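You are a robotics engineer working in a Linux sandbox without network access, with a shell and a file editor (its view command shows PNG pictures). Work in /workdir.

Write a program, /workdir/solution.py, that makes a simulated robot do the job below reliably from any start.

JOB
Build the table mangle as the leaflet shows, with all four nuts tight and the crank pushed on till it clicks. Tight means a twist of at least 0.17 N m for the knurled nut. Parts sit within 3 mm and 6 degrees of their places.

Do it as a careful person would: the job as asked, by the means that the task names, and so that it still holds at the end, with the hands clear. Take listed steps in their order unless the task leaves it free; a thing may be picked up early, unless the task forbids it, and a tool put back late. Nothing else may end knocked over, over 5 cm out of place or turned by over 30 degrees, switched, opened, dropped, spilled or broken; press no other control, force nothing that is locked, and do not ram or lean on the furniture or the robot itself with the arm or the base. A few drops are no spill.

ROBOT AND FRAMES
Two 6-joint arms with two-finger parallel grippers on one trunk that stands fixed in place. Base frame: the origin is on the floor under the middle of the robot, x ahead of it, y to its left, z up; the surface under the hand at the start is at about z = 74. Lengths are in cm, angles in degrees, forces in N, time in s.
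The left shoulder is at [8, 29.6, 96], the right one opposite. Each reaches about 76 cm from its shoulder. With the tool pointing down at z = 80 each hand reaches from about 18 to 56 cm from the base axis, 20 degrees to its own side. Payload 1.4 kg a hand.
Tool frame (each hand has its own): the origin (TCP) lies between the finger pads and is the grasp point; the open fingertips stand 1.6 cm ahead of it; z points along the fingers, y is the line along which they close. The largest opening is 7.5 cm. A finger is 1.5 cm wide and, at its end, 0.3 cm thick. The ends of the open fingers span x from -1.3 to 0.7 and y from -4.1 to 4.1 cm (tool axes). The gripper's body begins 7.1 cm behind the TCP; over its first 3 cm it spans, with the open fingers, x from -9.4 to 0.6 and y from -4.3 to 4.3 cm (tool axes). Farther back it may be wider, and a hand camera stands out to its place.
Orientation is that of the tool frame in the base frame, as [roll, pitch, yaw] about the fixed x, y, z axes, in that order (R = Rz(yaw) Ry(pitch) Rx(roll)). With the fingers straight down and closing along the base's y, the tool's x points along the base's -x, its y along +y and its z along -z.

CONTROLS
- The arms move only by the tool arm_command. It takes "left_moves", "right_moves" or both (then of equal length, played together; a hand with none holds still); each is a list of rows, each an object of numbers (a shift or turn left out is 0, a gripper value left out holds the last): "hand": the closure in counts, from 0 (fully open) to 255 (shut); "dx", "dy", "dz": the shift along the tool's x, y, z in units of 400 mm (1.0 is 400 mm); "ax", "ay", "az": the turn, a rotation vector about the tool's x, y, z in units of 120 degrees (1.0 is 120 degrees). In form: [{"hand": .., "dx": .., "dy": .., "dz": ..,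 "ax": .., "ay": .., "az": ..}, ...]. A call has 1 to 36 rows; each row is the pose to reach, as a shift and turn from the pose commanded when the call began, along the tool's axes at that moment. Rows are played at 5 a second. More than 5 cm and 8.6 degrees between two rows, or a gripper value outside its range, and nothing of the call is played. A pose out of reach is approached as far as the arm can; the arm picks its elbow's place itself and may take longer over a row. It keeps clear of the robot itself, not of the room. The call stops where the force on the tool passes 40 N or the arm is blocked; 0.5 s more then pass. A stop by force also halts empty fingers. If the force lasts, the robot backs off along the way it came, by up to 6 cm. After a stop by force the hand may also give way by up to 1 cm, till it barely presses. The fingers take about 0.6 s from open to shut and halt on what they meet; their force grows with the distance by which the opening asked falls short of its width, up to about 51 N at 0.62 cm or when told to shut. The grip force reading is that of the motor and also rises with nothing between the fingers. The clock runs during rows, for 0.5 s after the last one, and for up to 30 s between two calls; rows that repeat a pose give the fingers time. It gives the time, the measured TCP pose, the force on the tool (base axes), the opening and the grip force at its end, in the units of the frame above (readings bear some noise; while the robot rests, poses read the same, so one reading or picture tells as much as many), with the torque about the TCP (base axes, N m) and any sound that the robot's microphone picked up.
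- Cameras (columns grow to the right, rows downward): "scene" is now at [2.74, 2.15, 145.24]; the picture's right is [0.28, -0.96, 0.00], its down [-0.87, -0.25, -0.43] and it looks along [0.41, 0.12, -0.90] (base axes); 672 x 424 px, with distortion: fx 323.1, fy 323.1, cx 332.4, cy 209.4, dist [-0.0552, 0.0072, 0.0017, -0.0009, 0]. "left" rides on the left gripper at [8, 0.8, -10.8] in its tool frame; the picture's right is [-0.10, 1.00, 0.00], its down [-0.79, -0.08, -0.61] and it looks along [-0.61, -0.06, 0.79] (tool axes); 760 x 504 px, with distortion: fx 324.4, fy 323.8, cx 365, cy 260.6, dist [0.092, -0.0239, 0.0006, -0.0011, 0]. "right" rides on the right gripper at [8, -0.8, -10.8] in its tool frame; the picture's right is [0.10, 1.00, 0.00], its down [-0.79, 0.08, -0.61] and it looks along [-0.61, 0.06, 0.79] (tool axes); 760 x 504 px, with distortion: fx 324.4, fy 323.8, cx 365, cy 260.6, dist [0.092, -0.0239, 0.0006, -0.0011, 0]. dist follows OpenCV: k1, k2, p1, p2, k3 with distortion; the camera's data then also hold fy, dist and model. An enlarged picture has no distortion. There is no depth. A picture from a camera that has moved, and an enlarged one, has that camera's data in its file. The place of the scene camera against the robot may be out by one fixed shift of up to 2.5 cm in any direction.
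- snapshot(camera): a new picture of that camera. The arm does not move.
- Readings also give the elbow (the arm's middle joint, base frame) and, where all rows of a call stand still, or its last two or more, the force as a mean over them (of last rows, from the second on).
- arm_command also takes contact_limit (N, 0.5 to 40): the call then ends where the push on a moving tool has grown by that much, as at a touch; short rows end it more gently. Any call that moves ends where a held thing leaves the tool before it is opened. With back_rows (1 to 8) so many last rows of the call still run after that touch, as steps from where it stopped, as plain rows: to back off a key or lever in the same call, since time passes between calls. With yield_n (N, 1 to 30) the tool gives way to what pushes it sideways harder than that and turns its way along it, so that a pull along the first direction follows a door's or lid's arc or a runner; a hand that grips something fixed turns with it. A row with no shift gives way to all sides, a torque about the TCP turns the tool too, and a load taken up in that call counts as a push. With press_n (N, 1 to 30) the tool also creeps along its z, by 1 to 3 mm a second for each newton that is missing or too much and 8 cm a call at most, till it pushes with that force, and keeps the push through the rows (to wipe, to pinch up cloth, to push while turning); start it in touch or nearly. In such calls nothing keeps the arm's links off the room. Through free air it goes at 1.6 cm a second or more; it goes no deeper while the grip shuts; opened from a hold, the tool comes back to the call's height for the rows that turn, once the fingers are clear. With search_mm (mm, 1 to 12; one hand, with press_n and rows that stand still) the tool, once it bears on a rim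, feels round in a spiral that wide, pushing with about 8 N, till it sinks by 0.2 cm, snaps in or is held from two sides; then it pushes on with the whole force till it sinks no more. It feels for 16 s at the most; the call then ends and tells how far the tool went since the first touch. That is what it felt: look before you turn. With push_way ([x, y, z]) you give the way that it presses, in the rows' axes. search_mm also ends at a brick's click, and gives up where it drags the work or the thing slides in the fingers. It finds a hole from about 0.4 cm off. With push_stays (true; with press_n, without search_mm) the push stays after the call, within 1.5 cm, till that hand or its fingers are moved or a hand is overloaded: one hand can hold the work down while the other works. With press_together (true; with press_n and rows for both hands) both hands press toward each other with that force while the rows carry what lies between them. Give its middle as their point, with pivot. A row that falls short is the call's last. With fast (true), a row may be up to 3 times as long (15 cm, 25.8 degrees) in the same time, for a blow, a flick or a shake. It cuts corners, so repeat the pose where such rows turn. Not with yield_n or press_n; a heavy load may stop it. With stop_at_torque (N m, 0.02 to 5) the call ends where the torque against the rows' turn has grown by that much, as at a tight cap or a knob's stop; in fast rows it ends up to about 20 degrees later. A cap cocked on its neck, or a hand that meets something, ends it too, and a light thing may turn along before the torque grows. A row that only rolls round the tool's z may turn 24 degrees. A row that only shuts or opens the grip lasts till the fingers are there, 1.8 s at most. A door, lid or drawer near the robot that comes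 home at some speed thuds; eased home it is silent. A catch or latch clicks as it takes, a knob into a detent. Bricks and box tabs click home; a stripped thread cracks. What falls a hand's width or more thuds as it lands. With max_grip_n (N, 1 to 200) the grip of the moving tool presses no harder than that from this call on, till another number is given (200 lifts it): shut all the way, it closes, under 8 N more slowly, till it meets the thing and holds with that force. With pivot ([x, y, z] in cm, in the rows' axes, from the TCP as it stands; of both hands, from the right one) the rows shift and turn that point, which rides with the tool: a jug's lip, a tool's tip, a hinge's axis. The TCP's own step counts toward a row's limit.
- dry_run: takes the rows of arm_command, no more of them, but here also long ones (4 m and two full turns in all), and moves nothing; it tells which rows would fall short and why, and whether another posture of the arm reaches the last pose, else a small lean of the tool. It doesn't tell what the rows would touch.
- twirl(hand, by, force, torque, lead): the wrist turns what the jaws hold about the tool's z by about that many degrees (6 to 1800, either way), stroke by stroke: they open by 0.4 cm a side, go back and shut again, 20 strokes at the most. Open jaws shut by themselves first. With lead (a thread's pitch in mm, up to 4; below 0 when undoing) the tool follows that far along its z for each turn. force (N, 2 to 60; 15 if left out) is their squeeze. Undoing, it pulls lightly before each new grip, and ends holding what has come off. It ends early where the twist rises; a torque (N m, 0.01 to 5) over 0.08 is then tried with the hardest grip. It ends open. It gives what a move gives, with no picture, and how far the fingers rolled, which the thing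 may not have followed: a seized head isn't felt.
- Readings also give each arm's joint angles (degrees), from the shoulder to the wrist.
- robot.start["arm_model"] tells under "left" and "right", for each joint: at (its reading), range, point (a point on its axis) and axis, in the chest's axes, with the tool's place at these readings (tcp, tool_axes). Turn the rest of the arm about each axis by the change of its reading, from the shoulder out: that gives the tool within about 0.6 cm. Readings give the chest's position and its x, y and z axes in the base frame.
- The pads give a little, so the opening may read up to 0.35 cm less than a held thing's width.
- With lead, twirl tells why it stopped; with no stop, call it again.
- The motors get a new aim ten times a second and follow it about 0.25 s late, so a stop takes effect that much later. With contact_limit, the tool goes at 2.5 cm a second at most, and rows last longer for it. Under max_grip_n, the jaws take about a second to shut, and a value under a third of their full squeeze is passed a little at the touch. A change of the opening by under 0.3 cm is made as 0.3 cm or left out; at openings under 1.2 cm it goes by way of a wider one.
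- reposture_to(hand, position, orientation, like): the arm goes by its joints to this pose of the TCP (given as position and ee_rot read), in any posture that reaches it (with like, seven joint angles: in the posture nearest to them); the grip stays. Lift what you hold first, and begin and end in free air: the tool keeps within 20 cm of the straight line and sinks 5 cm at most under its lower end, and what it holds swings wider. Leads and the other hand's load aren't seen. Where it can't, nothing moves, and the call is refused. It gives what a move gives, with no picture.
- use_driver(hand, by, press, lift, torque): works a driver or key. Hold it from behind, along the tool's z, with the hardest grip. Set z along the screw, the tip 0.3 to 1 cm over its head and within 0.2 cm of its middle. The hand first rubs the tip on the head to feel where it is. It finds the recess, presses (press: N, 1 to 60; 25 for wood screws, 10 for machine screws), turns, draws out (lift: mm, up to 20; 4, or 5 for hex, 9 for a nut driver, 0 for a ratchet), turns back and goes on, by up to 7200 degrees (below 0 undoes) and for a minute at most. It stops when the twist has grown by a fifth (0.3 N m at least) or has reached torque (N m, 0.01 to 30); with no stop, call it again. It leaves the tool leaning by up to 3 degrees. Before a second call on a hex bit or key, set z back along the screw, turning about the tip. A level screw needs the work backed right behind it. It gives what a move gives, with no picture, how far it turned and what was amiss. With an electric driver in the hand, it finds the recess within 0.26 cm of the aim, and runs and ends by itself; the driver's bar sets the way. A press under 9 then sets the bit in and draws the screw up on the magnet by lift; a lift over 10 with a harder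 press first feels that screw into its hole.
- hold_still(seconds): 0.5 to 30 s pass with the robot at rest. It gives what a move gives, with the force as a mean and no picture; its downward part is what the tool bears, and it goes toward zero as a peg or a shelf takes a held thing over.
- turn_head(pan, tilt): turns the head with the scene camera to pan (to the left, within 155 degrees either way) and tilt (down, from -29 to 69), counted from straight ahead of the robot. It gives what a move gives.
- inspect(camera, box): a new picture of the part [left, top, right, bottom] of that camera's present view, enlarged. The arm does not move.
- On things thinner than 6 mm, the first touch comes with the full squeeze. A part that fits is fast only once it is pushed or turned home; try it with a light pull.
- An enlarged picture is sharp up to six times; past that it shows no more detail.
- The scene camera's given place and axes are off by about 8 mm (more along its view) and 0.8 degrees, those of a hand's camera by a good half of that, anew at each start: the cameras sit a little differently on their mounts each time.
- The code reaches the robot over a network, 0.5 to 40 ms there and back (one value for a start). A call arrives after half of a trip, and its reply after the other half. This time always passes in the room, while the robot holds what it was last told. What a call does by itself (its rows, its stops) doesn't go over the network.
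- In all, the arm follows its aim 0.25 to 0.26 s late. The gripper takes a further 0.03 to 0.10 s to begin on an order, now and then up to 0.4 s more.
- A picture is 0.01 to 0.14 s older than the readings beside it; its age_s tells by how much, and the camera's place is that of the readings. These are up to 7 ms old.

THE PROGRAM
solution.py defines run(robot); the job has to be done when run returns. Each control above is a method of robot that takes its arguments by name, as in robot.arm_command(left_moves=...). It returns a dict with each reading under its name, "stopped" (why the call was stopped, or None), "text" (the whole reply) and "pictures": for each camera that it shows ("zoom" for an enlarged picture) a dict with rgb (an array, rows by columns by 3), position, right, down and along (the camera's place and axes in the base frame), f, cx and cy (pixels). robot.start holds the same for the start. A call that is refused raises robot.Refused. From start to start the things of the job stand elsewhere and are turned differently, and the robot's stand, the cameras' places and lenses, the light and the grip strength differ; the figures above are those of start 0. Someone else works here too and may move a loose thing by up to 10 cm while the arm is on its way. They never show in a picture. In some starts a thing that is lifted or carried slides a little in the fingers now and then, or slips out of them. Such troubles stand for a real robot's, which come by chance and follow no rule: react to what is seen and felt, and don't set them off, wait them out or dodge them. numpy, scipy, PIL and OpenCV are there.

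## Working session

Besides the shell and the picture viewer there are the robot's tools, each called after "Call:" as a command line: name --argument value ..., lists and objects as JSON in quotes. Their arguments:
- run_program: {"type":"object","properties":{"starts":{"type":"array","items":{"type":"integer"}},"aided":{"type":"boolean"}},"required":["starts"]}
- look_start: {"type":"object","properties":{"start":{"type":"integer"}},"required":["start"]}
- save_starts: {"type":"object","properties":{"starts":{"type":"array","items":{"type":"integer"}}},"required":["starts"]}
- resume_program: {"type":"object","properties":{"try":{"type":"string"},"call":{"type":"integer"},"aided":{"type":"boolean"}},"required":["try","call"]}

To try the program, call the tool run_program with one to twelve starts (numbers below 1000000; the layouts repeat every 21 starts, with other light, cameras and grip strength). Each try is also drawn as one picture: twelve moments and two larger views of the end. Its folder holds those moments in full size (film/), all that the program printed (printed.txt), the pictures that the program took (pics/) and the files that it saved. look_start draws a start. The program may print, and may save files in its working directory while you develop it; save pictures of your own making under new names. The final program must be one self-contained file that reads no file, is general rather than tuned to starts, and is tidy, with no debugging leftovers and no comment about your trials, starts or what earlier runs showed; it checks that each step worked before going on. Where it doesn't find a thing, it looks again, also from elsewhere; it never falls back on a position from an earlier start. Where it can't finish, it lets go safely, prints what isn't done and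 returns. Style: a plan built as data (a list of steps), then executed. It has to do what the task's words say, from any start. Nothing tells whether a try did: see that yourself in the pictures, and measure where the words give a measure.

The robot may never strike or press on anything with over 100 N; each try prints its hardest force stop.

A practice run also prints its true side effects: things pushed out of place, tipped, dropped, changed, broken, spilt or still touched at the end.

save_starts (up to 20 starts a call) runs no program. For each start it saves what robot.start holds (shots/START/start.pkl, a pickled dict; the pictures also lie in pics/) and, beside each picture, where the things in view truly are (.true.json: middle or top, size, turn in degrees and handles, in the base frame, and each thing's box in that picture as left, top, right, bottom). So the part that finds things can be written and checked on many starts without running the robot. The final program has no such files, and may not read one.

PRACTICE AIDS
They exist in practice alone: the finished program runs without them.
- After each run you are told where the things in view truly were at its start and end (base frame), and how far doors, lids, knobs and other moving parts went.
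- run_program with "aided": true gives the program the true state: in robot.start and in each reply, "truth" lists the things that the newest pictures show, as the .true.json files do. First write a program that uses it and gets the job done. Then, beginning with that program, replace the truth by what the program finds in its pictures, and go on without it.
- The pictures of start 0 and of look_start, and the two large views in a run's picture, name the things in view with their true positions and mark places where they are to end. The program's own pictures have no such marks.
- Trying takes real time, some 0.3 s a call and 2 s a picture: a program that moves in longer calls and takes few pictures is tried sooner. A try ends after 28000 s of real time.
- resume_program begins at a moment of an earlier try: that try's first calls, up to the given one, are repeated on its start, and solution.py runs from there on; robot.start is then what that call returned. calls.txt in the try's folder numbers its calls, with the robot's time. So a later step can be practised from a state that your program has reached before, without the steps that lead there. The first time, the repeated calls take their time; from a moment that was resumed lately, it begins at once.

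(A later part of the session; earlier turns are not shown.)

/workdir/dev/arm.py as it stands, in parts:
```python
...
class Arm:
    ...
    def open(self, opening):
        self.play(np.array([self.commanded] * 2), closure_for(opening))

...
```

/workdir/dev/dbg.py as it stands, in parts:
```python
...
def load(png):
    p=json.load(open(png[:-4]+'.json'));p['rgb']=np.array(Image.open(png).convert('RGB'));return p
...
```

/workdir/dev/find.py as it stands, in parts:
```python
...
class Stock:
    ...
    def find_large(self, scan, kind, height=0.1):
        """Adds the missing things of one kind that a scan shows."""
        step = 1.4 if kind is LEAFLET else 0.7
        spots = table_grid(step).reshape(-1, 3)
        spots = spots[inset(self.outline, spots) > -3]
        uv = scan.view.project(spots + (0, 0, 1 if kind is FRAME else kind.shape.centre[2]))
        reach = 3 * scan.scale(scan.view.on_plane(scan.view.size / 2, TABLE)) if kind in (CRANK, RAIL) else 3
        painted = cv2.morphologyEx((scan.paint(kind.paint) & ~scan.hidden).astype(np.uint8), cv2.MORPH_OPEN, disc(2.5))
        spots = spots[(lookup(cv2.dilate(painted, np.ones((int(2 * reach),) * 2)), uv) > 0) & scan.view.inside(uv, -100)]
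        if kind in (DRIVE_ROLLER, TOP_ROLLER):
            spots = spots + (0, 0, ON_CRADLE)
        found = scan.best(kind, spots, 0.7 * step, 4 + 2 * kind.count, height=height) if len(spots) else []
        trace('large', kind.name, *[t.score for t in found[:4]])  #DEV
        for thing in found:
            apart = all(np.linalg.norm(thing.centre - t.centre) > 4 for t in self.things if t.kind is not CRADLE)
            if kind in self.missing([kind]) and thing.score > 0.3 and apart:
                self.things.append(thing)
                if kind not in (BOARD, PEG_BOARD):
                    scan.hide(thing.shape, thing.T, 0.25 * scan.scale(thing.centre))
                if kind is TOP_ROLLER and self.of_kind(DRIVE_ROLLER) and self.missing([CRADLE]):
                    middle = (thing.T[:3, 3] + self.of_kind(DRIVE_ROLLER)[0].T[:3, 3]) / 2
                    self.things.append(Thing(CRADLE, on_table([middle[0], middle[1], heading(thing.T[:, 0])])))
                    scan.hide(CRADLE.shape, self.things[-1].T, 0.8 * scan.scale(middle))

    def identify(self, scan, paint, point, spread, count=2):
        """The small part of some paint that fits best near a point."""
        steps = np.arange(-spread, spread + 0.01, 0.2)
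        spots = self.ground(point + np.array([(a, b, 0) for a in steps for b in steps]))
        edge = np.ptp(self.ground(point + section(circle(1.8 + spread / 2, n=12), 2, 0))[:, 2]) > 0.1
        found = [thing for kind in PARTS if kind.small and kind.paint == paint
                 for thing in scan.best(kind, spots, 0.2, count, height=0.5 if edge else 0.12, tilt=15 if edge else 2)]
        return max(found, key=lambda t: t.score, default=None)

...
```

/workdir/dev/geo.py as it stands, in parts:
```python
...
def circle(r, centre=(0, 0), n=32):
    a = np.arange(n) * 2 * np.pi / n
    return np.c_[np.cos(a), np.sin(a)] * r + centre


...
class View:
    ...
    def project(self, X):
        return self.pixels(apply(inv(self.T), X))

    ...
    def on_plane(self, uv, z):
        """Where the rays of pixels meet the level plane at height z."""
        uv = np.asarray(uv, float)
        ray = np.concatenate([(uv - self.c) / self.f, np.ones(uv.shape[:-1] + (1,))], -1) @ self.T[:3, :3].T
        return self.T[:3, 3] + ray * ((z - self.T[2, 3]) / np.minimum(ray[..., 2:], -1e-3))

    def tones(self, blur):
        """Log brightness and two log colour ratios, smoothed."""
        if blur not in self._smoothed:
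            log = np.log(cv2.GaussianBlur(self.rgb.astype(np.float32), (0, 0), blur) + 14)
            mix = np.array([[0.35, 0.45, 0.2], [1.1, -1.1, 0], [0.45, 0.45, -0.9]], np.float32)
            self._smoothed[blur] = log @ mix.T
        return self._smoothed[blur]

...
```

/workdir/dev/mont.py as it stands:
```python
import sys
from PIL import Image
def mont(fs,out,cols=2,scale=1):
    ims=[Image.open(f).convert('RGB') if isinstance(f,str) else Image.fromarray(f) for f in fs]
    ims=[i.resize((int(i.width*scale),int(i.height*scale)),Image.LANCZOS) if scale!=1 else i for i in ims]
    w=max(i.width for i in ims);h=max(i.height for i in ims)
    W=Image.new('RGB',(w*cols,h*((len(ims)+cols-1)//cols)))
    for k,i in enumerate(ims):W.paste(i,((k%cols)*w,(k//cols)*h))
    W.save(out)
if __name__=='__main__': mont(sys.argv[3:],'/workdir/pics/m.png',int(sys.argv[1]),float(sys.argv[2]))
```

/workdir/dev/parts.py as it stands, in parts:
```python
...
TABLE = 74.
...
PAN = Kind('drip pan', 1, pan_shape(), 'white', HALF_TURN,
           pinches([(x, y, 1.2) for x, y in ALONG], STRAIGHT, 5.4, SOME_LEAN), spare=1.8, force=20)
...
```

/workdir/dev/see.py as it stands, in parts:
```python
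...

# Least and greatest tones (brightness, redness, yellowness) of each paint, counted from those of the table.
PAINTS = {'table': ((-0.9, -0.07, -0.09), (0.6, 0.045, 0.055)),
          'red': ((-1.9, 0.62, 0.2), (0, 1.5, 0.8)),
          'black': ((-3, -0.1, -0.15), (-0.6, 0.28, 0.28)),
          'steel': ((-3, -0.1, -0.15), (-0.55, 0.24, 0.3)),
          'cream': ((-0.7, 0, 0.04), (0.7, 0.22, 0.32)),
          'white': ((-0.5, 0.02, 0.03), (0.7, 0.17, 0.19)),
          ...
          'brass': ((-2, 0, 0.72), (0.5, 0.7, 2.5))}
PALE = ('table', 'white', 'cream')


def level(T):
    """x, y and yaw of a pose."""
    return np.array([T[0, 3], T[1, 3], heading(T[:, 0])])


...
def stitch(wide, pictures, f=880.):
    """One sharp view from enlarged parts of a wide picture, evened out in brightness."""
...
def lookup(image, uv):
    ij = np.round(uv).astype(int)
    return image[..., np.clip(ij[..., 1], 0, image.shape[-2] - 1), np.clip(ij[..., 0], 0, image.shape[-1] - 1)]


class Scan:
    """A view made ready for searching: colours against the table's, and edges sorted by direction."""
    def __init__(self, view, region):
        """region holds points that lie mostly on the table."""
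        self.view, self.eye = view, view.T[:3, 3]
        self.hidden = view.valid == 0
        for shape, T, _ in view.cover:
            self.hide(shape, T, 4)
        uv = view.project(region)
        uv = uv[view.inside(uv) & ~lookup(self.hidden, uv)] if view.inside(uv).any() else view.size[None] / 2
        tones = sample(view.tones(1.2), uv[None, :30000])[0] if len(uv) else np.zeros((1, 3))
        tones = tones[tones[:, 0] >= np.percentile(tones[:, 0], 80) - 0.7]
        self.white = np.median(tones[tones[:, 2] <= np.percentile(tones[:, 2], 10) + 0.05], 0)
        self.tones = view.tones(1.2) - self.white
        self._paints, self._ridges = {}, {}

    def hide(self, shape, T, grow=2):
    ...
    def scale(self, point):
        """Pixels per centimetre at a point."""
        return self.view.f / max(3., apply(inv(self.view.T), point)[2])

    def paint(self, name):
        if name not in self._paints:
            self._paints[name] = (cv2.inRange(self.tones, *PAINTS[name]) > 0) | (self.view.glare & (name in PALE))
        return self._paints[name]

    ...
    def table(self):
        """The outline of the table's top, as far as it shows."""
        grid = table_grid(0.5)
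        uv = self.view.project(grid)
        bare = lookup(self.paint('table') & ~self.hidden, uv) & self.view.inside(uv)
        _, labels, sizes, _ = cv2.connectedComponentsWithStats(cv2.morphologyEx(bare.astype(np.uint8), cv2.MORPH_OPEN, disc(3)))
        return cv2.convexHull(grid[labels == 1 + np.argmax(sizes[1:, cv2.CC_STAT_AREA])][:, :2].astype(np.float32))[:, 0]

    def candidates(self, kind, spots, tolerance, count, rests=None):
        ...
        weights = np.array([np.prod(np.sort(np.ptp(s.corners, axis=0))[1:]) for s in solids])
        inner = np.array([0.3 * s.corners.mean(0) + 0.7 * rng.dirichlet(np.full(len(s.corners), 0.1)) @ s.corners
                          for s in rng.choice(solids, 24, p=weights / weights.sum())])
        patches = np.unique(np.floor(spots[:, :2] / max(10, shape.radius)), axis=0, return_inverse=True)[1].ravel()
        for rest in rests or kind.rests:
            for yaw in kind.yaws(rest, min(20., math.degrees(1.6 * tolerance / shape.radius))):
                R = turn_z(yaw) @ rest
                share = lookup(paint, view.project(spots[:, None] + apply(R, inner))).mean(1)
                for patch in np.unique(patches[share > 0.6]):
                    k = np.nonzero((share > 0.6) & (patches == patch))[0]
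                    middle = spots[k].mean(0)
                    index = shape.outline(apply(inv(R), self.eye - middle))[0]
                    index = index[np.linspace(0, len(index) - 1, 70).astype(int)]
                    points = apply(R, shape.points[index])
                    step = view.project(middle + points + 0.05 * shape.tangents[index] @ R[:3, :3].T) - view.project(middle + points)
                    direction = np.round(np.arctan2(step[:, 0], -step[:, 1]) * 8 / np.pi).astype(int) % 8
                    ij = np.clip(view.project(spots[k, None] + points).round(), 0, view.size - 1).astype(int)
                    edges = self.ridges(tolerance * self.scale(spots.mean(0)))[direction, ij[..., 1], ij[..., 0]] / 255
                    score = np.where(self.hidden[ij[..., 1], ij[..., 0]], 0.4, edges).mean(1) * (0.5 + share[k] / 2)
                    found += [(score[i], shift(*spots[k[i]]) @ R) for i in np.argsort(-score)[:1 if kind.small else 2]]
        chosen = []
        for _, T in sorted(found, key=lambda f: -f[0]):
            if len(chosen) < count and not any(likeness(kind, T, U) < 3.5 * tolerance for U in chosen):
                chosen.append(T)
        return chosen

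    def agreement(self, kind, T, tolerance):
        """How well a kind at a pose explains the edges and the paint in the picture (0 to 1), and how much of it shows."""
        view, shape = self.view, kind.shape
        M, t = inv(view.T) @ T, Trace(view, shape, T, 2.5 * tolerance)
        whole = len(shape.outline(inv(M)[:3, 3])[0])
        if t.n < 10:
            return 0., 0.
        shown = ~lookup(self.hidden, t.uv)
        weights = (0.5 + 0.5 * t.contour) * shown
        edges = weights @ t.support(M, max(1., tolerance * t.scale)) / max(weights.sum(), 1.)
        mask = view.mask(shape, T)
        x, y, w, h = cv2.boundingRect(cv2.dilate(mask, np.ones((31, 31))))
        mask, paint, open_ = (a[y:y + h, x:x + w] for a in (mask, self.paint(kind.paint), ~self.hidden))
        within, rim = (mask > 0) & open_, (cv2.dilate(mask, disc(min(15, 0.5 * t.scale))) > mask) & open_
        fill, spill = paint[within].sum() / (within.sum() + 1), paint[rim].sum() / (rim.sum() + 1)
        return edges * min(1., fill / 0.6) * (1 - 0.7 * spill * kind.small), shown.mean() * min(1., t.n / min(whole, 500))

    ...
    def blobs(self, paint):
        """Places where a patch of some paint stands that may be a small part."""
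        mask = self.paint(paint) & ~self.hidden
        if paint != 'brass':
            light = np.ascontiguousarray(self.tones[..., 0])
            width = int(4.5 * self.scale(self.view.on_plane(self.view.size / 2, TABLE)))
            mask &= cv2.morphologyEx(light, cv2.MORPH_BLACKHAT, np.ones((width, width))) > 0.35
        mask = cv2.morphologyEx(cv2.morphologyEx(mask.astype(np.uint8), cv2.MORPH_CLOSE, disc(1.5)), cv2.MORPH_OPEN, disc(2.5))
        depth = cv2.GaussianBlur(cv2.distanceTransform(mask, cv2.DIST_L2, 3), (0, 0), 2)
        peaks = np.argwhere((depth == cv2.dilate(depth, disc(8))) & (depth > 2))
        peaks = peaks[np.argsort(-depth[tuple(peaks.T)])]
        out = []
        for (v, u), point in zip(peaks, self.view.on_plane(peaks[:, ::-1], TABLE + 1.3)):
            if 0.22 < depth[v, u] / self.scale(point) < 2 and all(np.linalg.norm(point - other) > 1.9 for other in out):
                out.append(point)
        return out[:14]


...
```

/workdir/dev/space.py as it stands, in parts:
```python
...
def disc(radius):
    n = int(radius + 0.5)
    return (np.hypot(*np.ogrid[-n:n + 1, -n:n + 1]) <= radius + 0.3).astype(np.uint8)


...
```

View /workdir/pics/m.png

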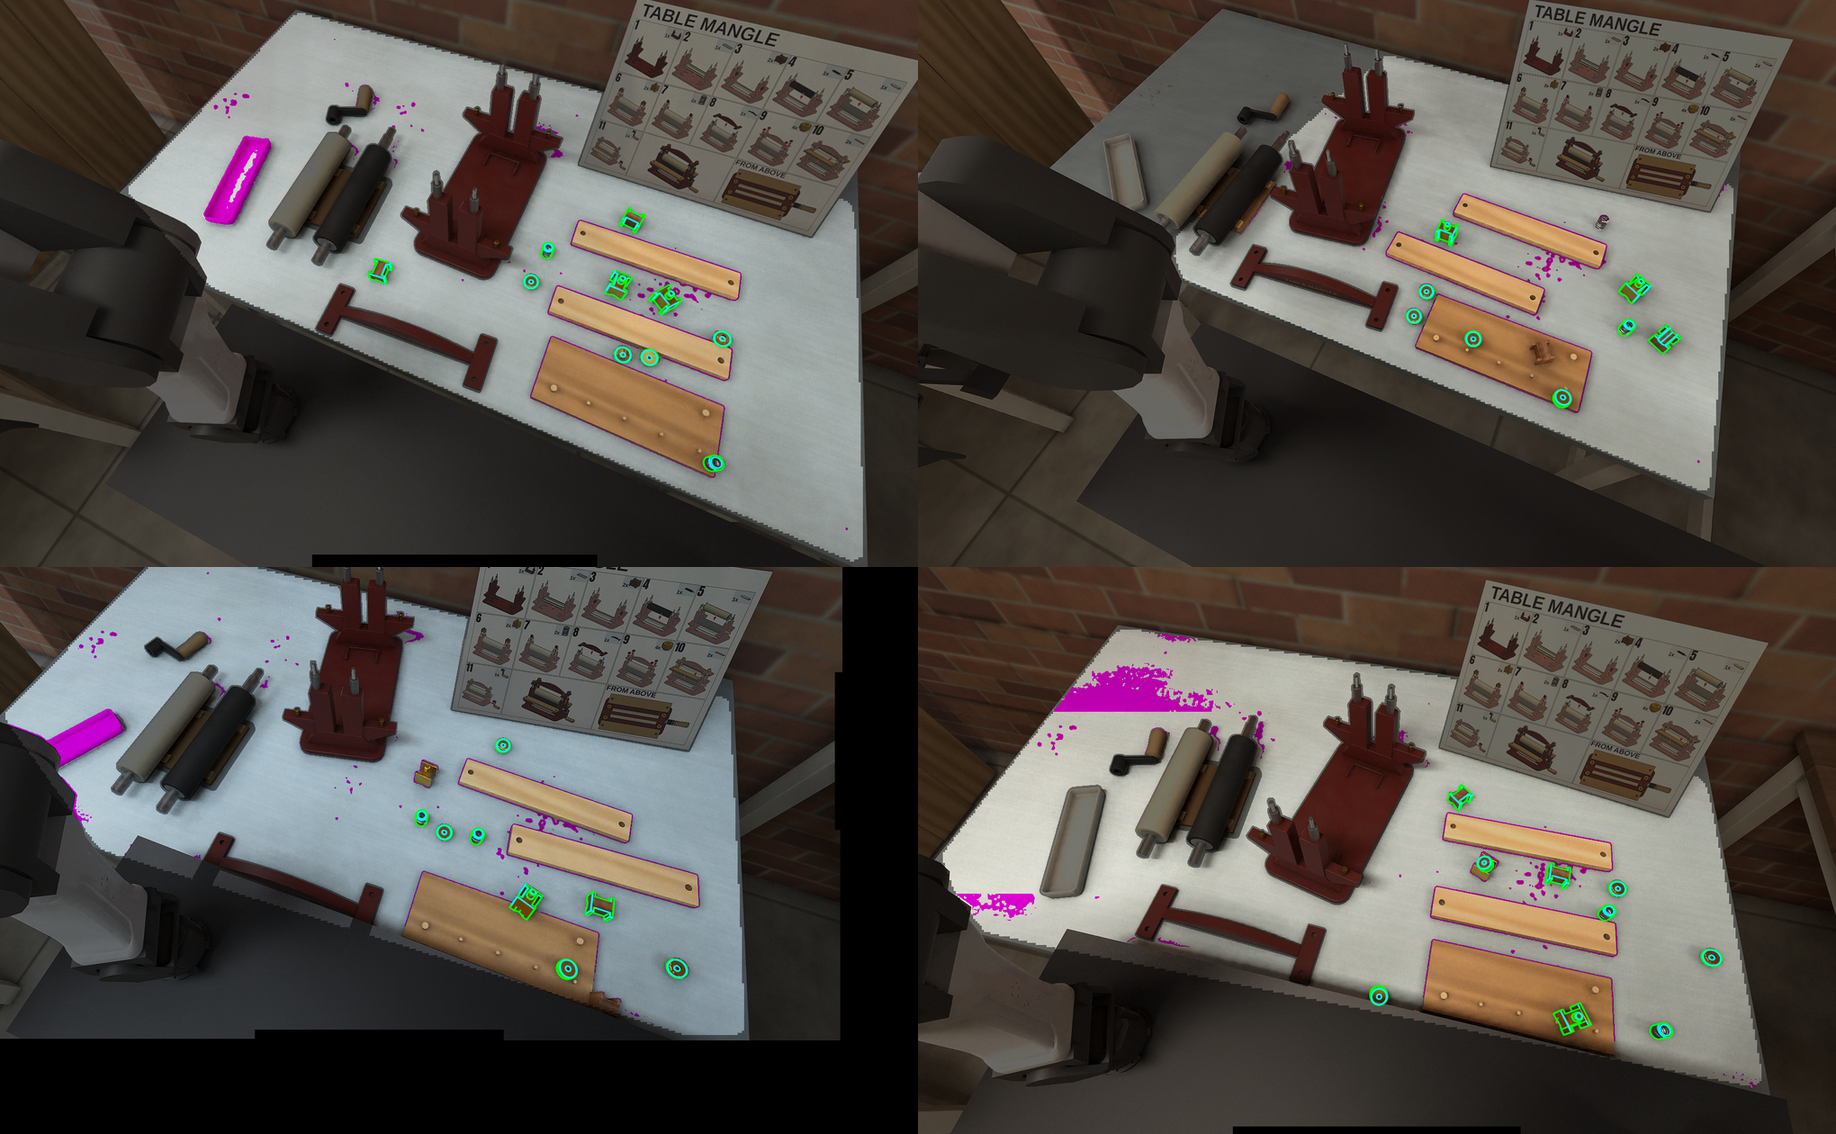

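```bash
cd /workdir/dev; python3 - <<'EOF'
s=open('see.py').read()
s=s.replace('''            self._paints[name] = (cv2.inRange(self.tones, *PAINTS[name]) > 0) | (self.view.glare & (name in PALE))
''','''            mask = (cv2.inRange(self.tones, *PAINTS[name]) > 0) | (self.view.glare & (name in PALE))
            if name in DARK:
                width = int(5 * self.scale(self.view.on_plane(self.view.size / 2, TABLE)))
                mask &= cv2.morphologyEx(self.tones[..., 0].copy(), cv2.MORPH_BLACKHAT, np.ones((width, width))) > 0.35
            self._paints[name] = mask
''')
s=s.replace("PALE = ('table', 'white', 'cream')","PALE, DARK = ('table', 'white', 'cream'), ('brown', 'steel')")
s=s.replace('''        if paint != 'brass':
            light = np.ascontiguousarray(self.tones[..., 0])
            width = int(4.5 * self.scale(self.view.on_plane(self.view.size / 2, TABLE)))
            mask &= cv2.morphologyEx(light, cv2.MORPH_BLACKHAT, np.ones((width, width))) > 0.35
''','').replace("cv2.MORPH_CLOSE, disc(1.5))","cv2.MORPH_CLOSE, disc(2))").replace("(-0.55, 0.24, 0.3)","(-0.42, 0.24, 0.3)")
s=s.replace('''        return cv2.convexHull(grid[labels == 1 + np.argmax(sizes[1:, cv2.CC_STAT_AREA])][:, :2].astype(np.float32))[:, 0]
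''','''        areas = np.r_[0, sizes[1:, cv2.CC_STAT_AREA]]
        near = np.unique(labels[cv2.dilate((labels == np.argmax(areas)).astype(np.uint8), np.ones((81, 81))) > 0])
        return cv2.convexHull(grid[np.isin(labels, near[areas[near] > 400])][:, :2].astype(np.float32))[:, 0]
''')
s=s.replace("(1 - 0.7 * spill * kind.small)","max(0., 1 - 1.5 * spill * kind.small)")
s=s.replace('''                    score = np.where(self.hidden[ij[..., 1], ij[..., 0]], 0.4, edges).mean(1) * (0.5 + share[k] / 2)
''','''                    score = np.where(self.hidden[ij[..., 1], ij[..., 0]], 0.4, edges).mean(1) * (0.5 + share[k] / 2)
                    if kind.small:
                        uv = view.project(middle + points)
                        rays = circle(1, n=16)
                        rim = uv[np.argmax(uv @ rays.T, 0)] + rays * 0.45 * self.scale(middle) - view.project(middle)
                        score *= 1 - 0.8 * lookup(paint, view.project(spots[k, None]) + rim).mean(1)
''')
s=s.replace("return edges * min(1., fill / 0.6)","return edges ** (0.6 if kind is PAN else 1) * min(1., fill / 0.6)")
open('see.py','w').write(s)
EOF
sed -i 's/def identify(self, scan, paint, point, spread, count=2)/def identify(self, scan, paint, point, spread, count=3)/' find.py
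export OMP_NUM_THREADS=1 OPENBLAS_NUM_THREADS=1; (python3 s5.py 21 22 23 24 25 > /tmp/a.txt 2>&1 &  python3 s5.py 26 27 28 29 30 > /tmp/b.txt 2>&1; wait); cat /tmp/a.txt /tmp/b.txt | sed 's/fram.*peg //; s/ [a-z]* 0\.[01][0-9]//g'
```

```text
21  0.77 drip 0.47 cran 0.61
    small woo 0.74 knu 0.73 knu 0.70 knu 0.63 woo 0.61 bra 0.57 bra 0.56 spr 0.56 spr 0.54 knu 0.49 spr 0.33 spr 0.29 spr 0.23 spr 0.21 woo 0.21
    err 0.0 2.2 0.5 0.4 0.3 0.2 0.3 0.2 0.3 0.2 0.2 0.2 0.4 0.4 0.5 0.2 missing [] 19s 7s
22  0.81 drip 0.72 cran 0.51
    small knu 0.84 knu 0.82 woo 0.79 knu 0.78 knu 0.76 bra 0.69 spr 0.61 spr 0.58 bra 0.56 woo 0.50 spr 0.27 spr 0.26 spr 0.23
    err 0.0 0.4 0.3 0.4 0.4 0.3 0.3 0.3 0.7 0.3 0.3 0.3 0.4 0.4 0.7 0.9 missing [] 17s 8s
23  0.84 drip 0.68 cran 0.61
    small knu 0.86 knu 0.83 knu 0.77 bra 0.65 knu 0.65 woo 0.64 bra 0.60 spr 0.56 spr 0.48 woo 0.34 spr 0.32 spr 0.32 woo 0.27 spr 0.23 spr 0.20
    err 0.0 0.5 0.5 0.5 0.4 0.4 0.3 0.4 0.2 0.3 0.3 0.3 0.4 0.6 0.5 0.5 missing [] 19s 7s
24  0.83 drip 0.79 cran 0.59
    small knu 0.81 knu 0.73 knu 0.72 knu 0.69 woo 0.69 woo 0.65 spr 0.64 bra 0.59 spr 0.49 spr 0.47 bra 0.41 spr 0.26 spr 0.22
    err 0.0 0.4 0.5 0.5 0.2 1.3 26.6 0.3 0.3 0.7 0.3 0.4 0.5 0.4 0.4 0.4 missing [] 19s 8s
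25  0.86 drip 0.70 cran 0.47
    small knu 0.82 knu 0.80 knu 0.74 woo 0.72 knu 0.72 bra 0.67 bra 0.64 woo 0.62 spr 0.61 spr 0.59 spr 0.21
    err 0.0 0.6 0.4 0.4 0.4 0.3 0.3 0.3 0.2 0.2 0.5 0.3 0.4 0.4 0.3 0.3 missing [] 18s 7s
26  0.82 drip 0.61 cran 0.58
    small knu 0.88 knu 0.78 knu 0.74 knu 0.70 woo 0.67 spr 0.66 bra 0.66 spr 0.60 bra 0.58 woo 0.41 spr 0.30 woo 0.28 spr 0.20
    err 0.0 0.5 0.3 0.4 0.1 0.2 0.4 0.2 0.6 0.2 0.1 0.3 0.3 0.3 0.3 0.3 missing [] 15s 8s
27  0.73 drip 0.36 cran 0.47
    small knu 0.81 knu 0.80 knu 0.78 knu 0.73 bra 0.65 woo 0.64 spr 0.53 spr 0.50 knu 0.42 spr 0.35 spr 0.30 spr 0.25 spr 0.25 spr 0.20
    err 0.0 0.3 0.4 0.4 13.0 25.5 0.4 0.3 0.3 0.9 0.3 0.3 0.4 0.4 0.4 0.5 missing ['brass bearing', 'wooden bearing'] 19s 7s
28  0.71 drip 0.63 cran 0.56
    small knu 0.74 knu 0.70 bra 0.67 woo 0.66 woo 0.60 spr 0.57 spr 0.57 knu 0.53 knu 0.46 spr 0.28 spr 0.27 spr 0.27 spr 0.25 spr 0.24 spr 0.20
    err 0.0 0.4 0.3 0.4 0.3 24.7 0.2 0.2 0.1 0.2 0.2 0.2 0.4 0.4 0.3 0.3 missing ['brass bearing'] 22s 7s
29  0.76 drip 0.56 cran 0.63
    small knu 0.79 knu 0.79 knu 0.74 woo 0.71 knu 0.70 woo 0.68 bra 0.61 spr 0.58 bra 0.57 spr 0.50 spr 0.32 spr 0.32 spr 0.25
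    err 0.0 0.3 0.3 0.3 0.2 0.1 0.2 0.2 0.1 0.2 0.6 0.1 0.3 0.4 0.4 0.4 missing [] 19s 7s
30  0.83 drip 0.61 cran 0.59
    small knu 0.73 knu 0.71 knu 0.64 woo 0.62 bra 0.60 knu 0.59 bra 0.58 spr 0.58 woo 0.53 spr 0.49 spr 0.33 spr 0.31 woo 0.31 spr 0.20
    err 0.1 0.9 0.4 0.5 0.6 0.4 0.3 0.2 0.6 0.6 0.5 0.4 0.4 0.5 0.3 0.1 missing [] 21s 7s
```

```bash
cd /workdir/dev; cat > s6.py <<'EOF'
from dbg import *
from devtools import *
def survey(d): return stitch(load(sorted(glob.glob(d+'/pics/*_scene.png'))[1]),[load(p) for p in sorted(glob.glob(d+'/pics/*_zoom.png'))[:9]])
ims=[]
for s,u,p,r in [(27,(426,773-567),'brass',40),(28,(1484-918,866-567),'brass',40),(23,(1543-918,352),'brown',40),(21,(236,180),'white',100)]:
    v=survey('../runs/013_start%d'%s);sc=Scan(v,TABLE_MIDDLE);u=(np.array(u)/.54+(150,200)).astype(int);sl=np.s_[u[1]-r:u[1]+r,u[0]-r:u[0]+r]
    a=v.rgb[sl];b=a.copy();b[sc.paint(p)[sl],1]=255
    ims+=[cv2.resize(x,(300,300),interpolation=cv2.INTER_CUBIC) for x in (a,b)]
    if p=='brass':print(sc.tones[u[1]-15:u[1]+16:5,u[0]])
mont(ims,'../pics/m.png',4)
EOF
rm ../pics/m.png; python3 s6.py
```

```text
[[-0.75  0.44  0.91]
 [-0.36  0.3   0.78]
 [-0.52  0.48  1.54]
 [-0.86  0.54  1.53]
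 [-0.8   0.54  1.35]
 [-0.4   0.25  0.67]
 [-0.53  0.22  0.68]]
[[-0.96  0.45  1.11]
 [-0.8   0.45  1.01]
 [-0.78  0.52  1.63]
 [-0.88  0.52  1.5 ]
 [-0.9   0.52  1.33]
 [-0.35  0.23  0.52]
 [-0.56  0.24  0.7 ]]
```

View /workdir/pics/m.png

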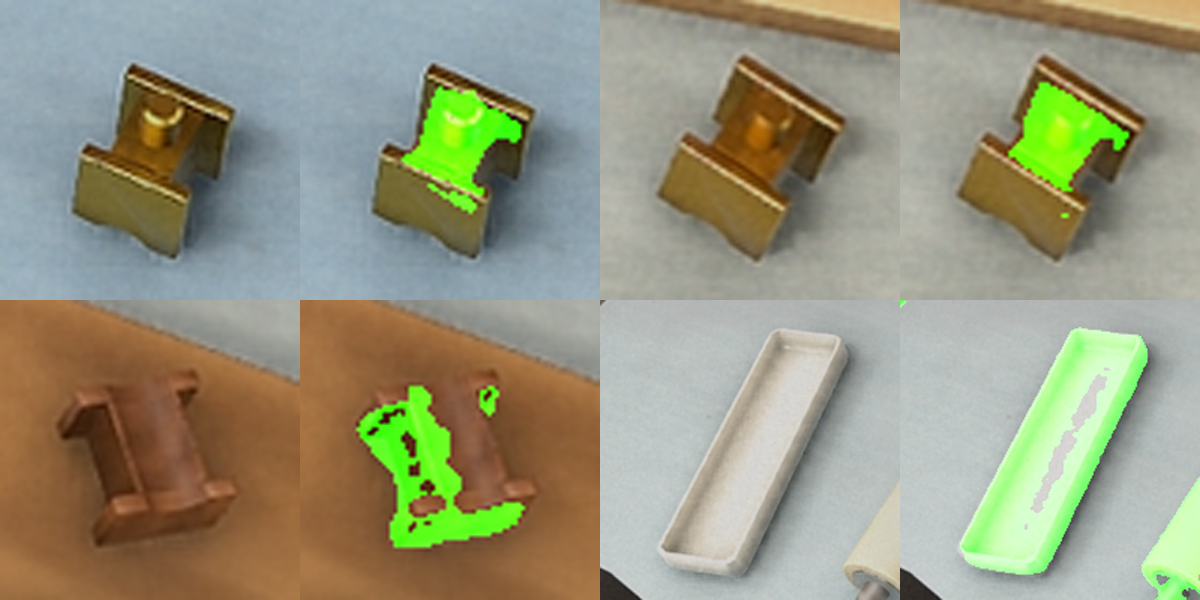

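```bash
cd /workdir/dev; python3 - <<'EOF'
s=open('see.py').read()
a=s.index('# Least and greatest');b=s.index('def level')
s=s[:a]+'''# Least and greatest brightness, redness, yellowness and hue of each paint, counted from those of the table.
PAINTS = {'table': ((-0.9, -0.07, -0.09, -9), (0.6, 0.045, 0.055, 9)),
          'red': ((-1.9, 0.62, 0.2, 0), (0, 1.5, 0.8, 0.8)),
          'black': ((-3, -0.1, -0.15, -9), (-0.6, 0.28, 0.28, 9)),
          'steel': ((-3, -0.1, -0.15, -9), (-0.42, 0.24, 0.3, 9)),
          'cream': ((-0.7, 0, 0.04, 0), (0.7, 0.22, 0.32, 9)),
          'white': ((-0.6, 0.015, 0.025, 0), (0.7, 0.19, 0.21, 9)),
          'pine': ((-0.5, 0.12, 0.28, 0), (0.5, 0.35, 0.56, 9)),
          'oak': ((-0.9, 0.3, 0.4, 1.1), (0.2, 0.55, 0.75, 2)),
          'brown': ((-2, 0.25, 0.2, 0.74), (-0.25, 0.7, 0.8, 1.2)),
          'brass': ((-2, -0.1, 0.48, 1.9), (0.6, 0.75, 2.5, 99))}
PALE = ('table', 'white', 'cream')


'''+s[b:]
s=s.replace("if name in DARK:","if name == 'steel':")
s=s.replace("        self.tones = view.tones(1.2) - self.white\n","        tones = view.tones(1.2) - self.white\n        self.tones = np.dstack([tones, tones[..., 2] / np.maximum(tones[..., 1], 0.1)])\n")
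s=s.replace("share > 0.6","share > 0.5")
open('see.py','w').write(s)
EOF
sed -i 's/4 + 2 \* kind.count, height/7 + kind.count, height/' find.py
export OMP_NUM_THREADS=1 OPENBLAS_NUM_THREADS=1; (python3 s5.py 21 22 23 24 25 > /tmp/a.txt 2>&1 &  python3 s5.py 26 27 28 29 30 > /tmp/b.txt 2>&1; wait); cat /tmp/a.txt /tmp/b.txt | sed 's/fram.*peg //; s/ [a-z]* 0\.[012][0-9]//g'
```

```text
21  0.78 drip 0.58 cran 0.61
    small knu 0.76 woo 0.74 knu 0.64 knu 0.63 knu 0.63 bra 0.62 woo 0.61 bra 0.57 spr 0.56 spr 0.54 spr 0.44 spr 0.33
    err 0.0 0.4 0.4 0.3 0.3 0.2 0.3 0.2 0.3 0.2 0.2 0.2 0.4 0.4 0.5 0.1 missing [] 23s 8s
22  0.81 drip 0.72 cran 0.50
    small knu 0.82 knu 0.82 woo 0.79 knu 0.78 knu 0.77 bra 0.71 bra 0.65 spr 0.61 spr 0.58 woo 0.57
    err 0.0 0.4 0.3 0.3 0.4 0.3 0.3 0.4 0.7 0.4 0.3 0.3 0.4 0.4 0.7 0.5 missing [] 20s 9s
23  0.84 drip 0.68 cran 0.61
    small knu 0.85 knu 0.83 knu 0.76 bra 0.67 knu 0.65 woo 0.64 bra 0.61 spr 0.56 woo 0.54 spr 0.48 spr 0.34 spr 0.32
    err 0.0 0.5 0.5 0.5 0.4 0.4 0.3 0.4 0.2 0.3 0.3 0.3 0.4 0.6 0.5 0.5 missing [] 23s 8s
24  0.83 drip 0.79 cran 0.59
    small knu 0.81 knu 0.73 knu 0.73 knu 0.72 woo 0.68 woo 0.65 spr 0.64 bra 0.60 spr 0.49 bra 0.47 spr 0.47
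    err 0.0 0.4 0.5 0.5 0.2 1.3 26.6 0.3 0.3 0.6 0.3 0.4 0.5 0.4 0.4 0.4 missing [] 22s 8s
25  0.86 drip 0.70 cran 0.48
    small knu 0.81 knu 0.80 knu 0.80 knu 0.73 woo 0.72 bra 0.67 bra 0.64 woo 0.62 spr 0.60 spr 0.59
    err 0.0 0.6 0.4 0.4 0.4 0.3 0.3 0.3 0.2 0.2 0.5 0.3 0.4 0.4 0.5 0.3 missing [] 21s 8s
26  0.82 drip 0.61 cran 0.58
    small knu 0.88 knu 0.83 knu 0.81 knu 0.70 woo 0.67 spr 0.66 bra 0.66 bra 0.61 spr 0.60 woo 0.47 spr 0.30
    err 0.0 0.5 0.3 0.4 0.1 0.2 0.4 0.2 0.6 0.2 0.1 0.3 0.3 0.3 0.2 0.4 missing [] 19s 8s
27  0.73 drip 0.44 cran 0.47
    small knu 0.80 knu 0.79 knu 0.79 knu 0.73 bra 0.68 bra 0.68 woo 0.64 spr 0.53 spr 0.50 spr 0.34 woo 0.33 spr 0.30
    err 0.0 0.5 0.3 0.4 0.4 0.4 0.4 0.4 0.3 0.9 0.4 0.4 0.4 0.4 0.4 0.5 missing [] 24s 9s
28  0.71 drip 0.63 cran 0.56
    small knu 0.75 knu 0.69 woo 0.65 bra 0.65 woo 0.60 spr 0.56 bra 0.56 spr 0.56 knu 0.47
    err 0.0 0.4 0.4 0.4 0.3 0.2 0.2 0.2 0.1 0.2 0.2 0.2 0.4 0.4 0.3 0.3 missing ['knurled nut'] 26s 9s
29  0.76 drip 0.56 cran 0.63
    small knu 0.80 knu 0.80 knu 0.75 woo 0.73 knu 0.70 woo 0.68 bra 0.64 bra 0.61 spr 0.58 spr 0.50 spr 0.32 spr 0.32
    err 0.0 0.3 0.3 0.3 0.2 0.1 0.2 0.2 0.1 0.2 0.6 0.1 0.3 0.3 0.3 0.3 missing [] 23s 9s
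30  0.83 drip 0.61 cran 0.59
    small knu 0.70 knu 0.66 knu 0.65 bra 0.64 knu 0.63 woo 0.62 bra 0.60 spr 0.57 spr 0.48 woo 0.44 spr 0.32 spr 0.31
    err 0.1 0.9 0.4 0.5 0.1 0.4 0.3 0.2 0.6 0.5 0.5 0.4 0.4 0.4 0.2 0.2 missing [] 27s 13s
```

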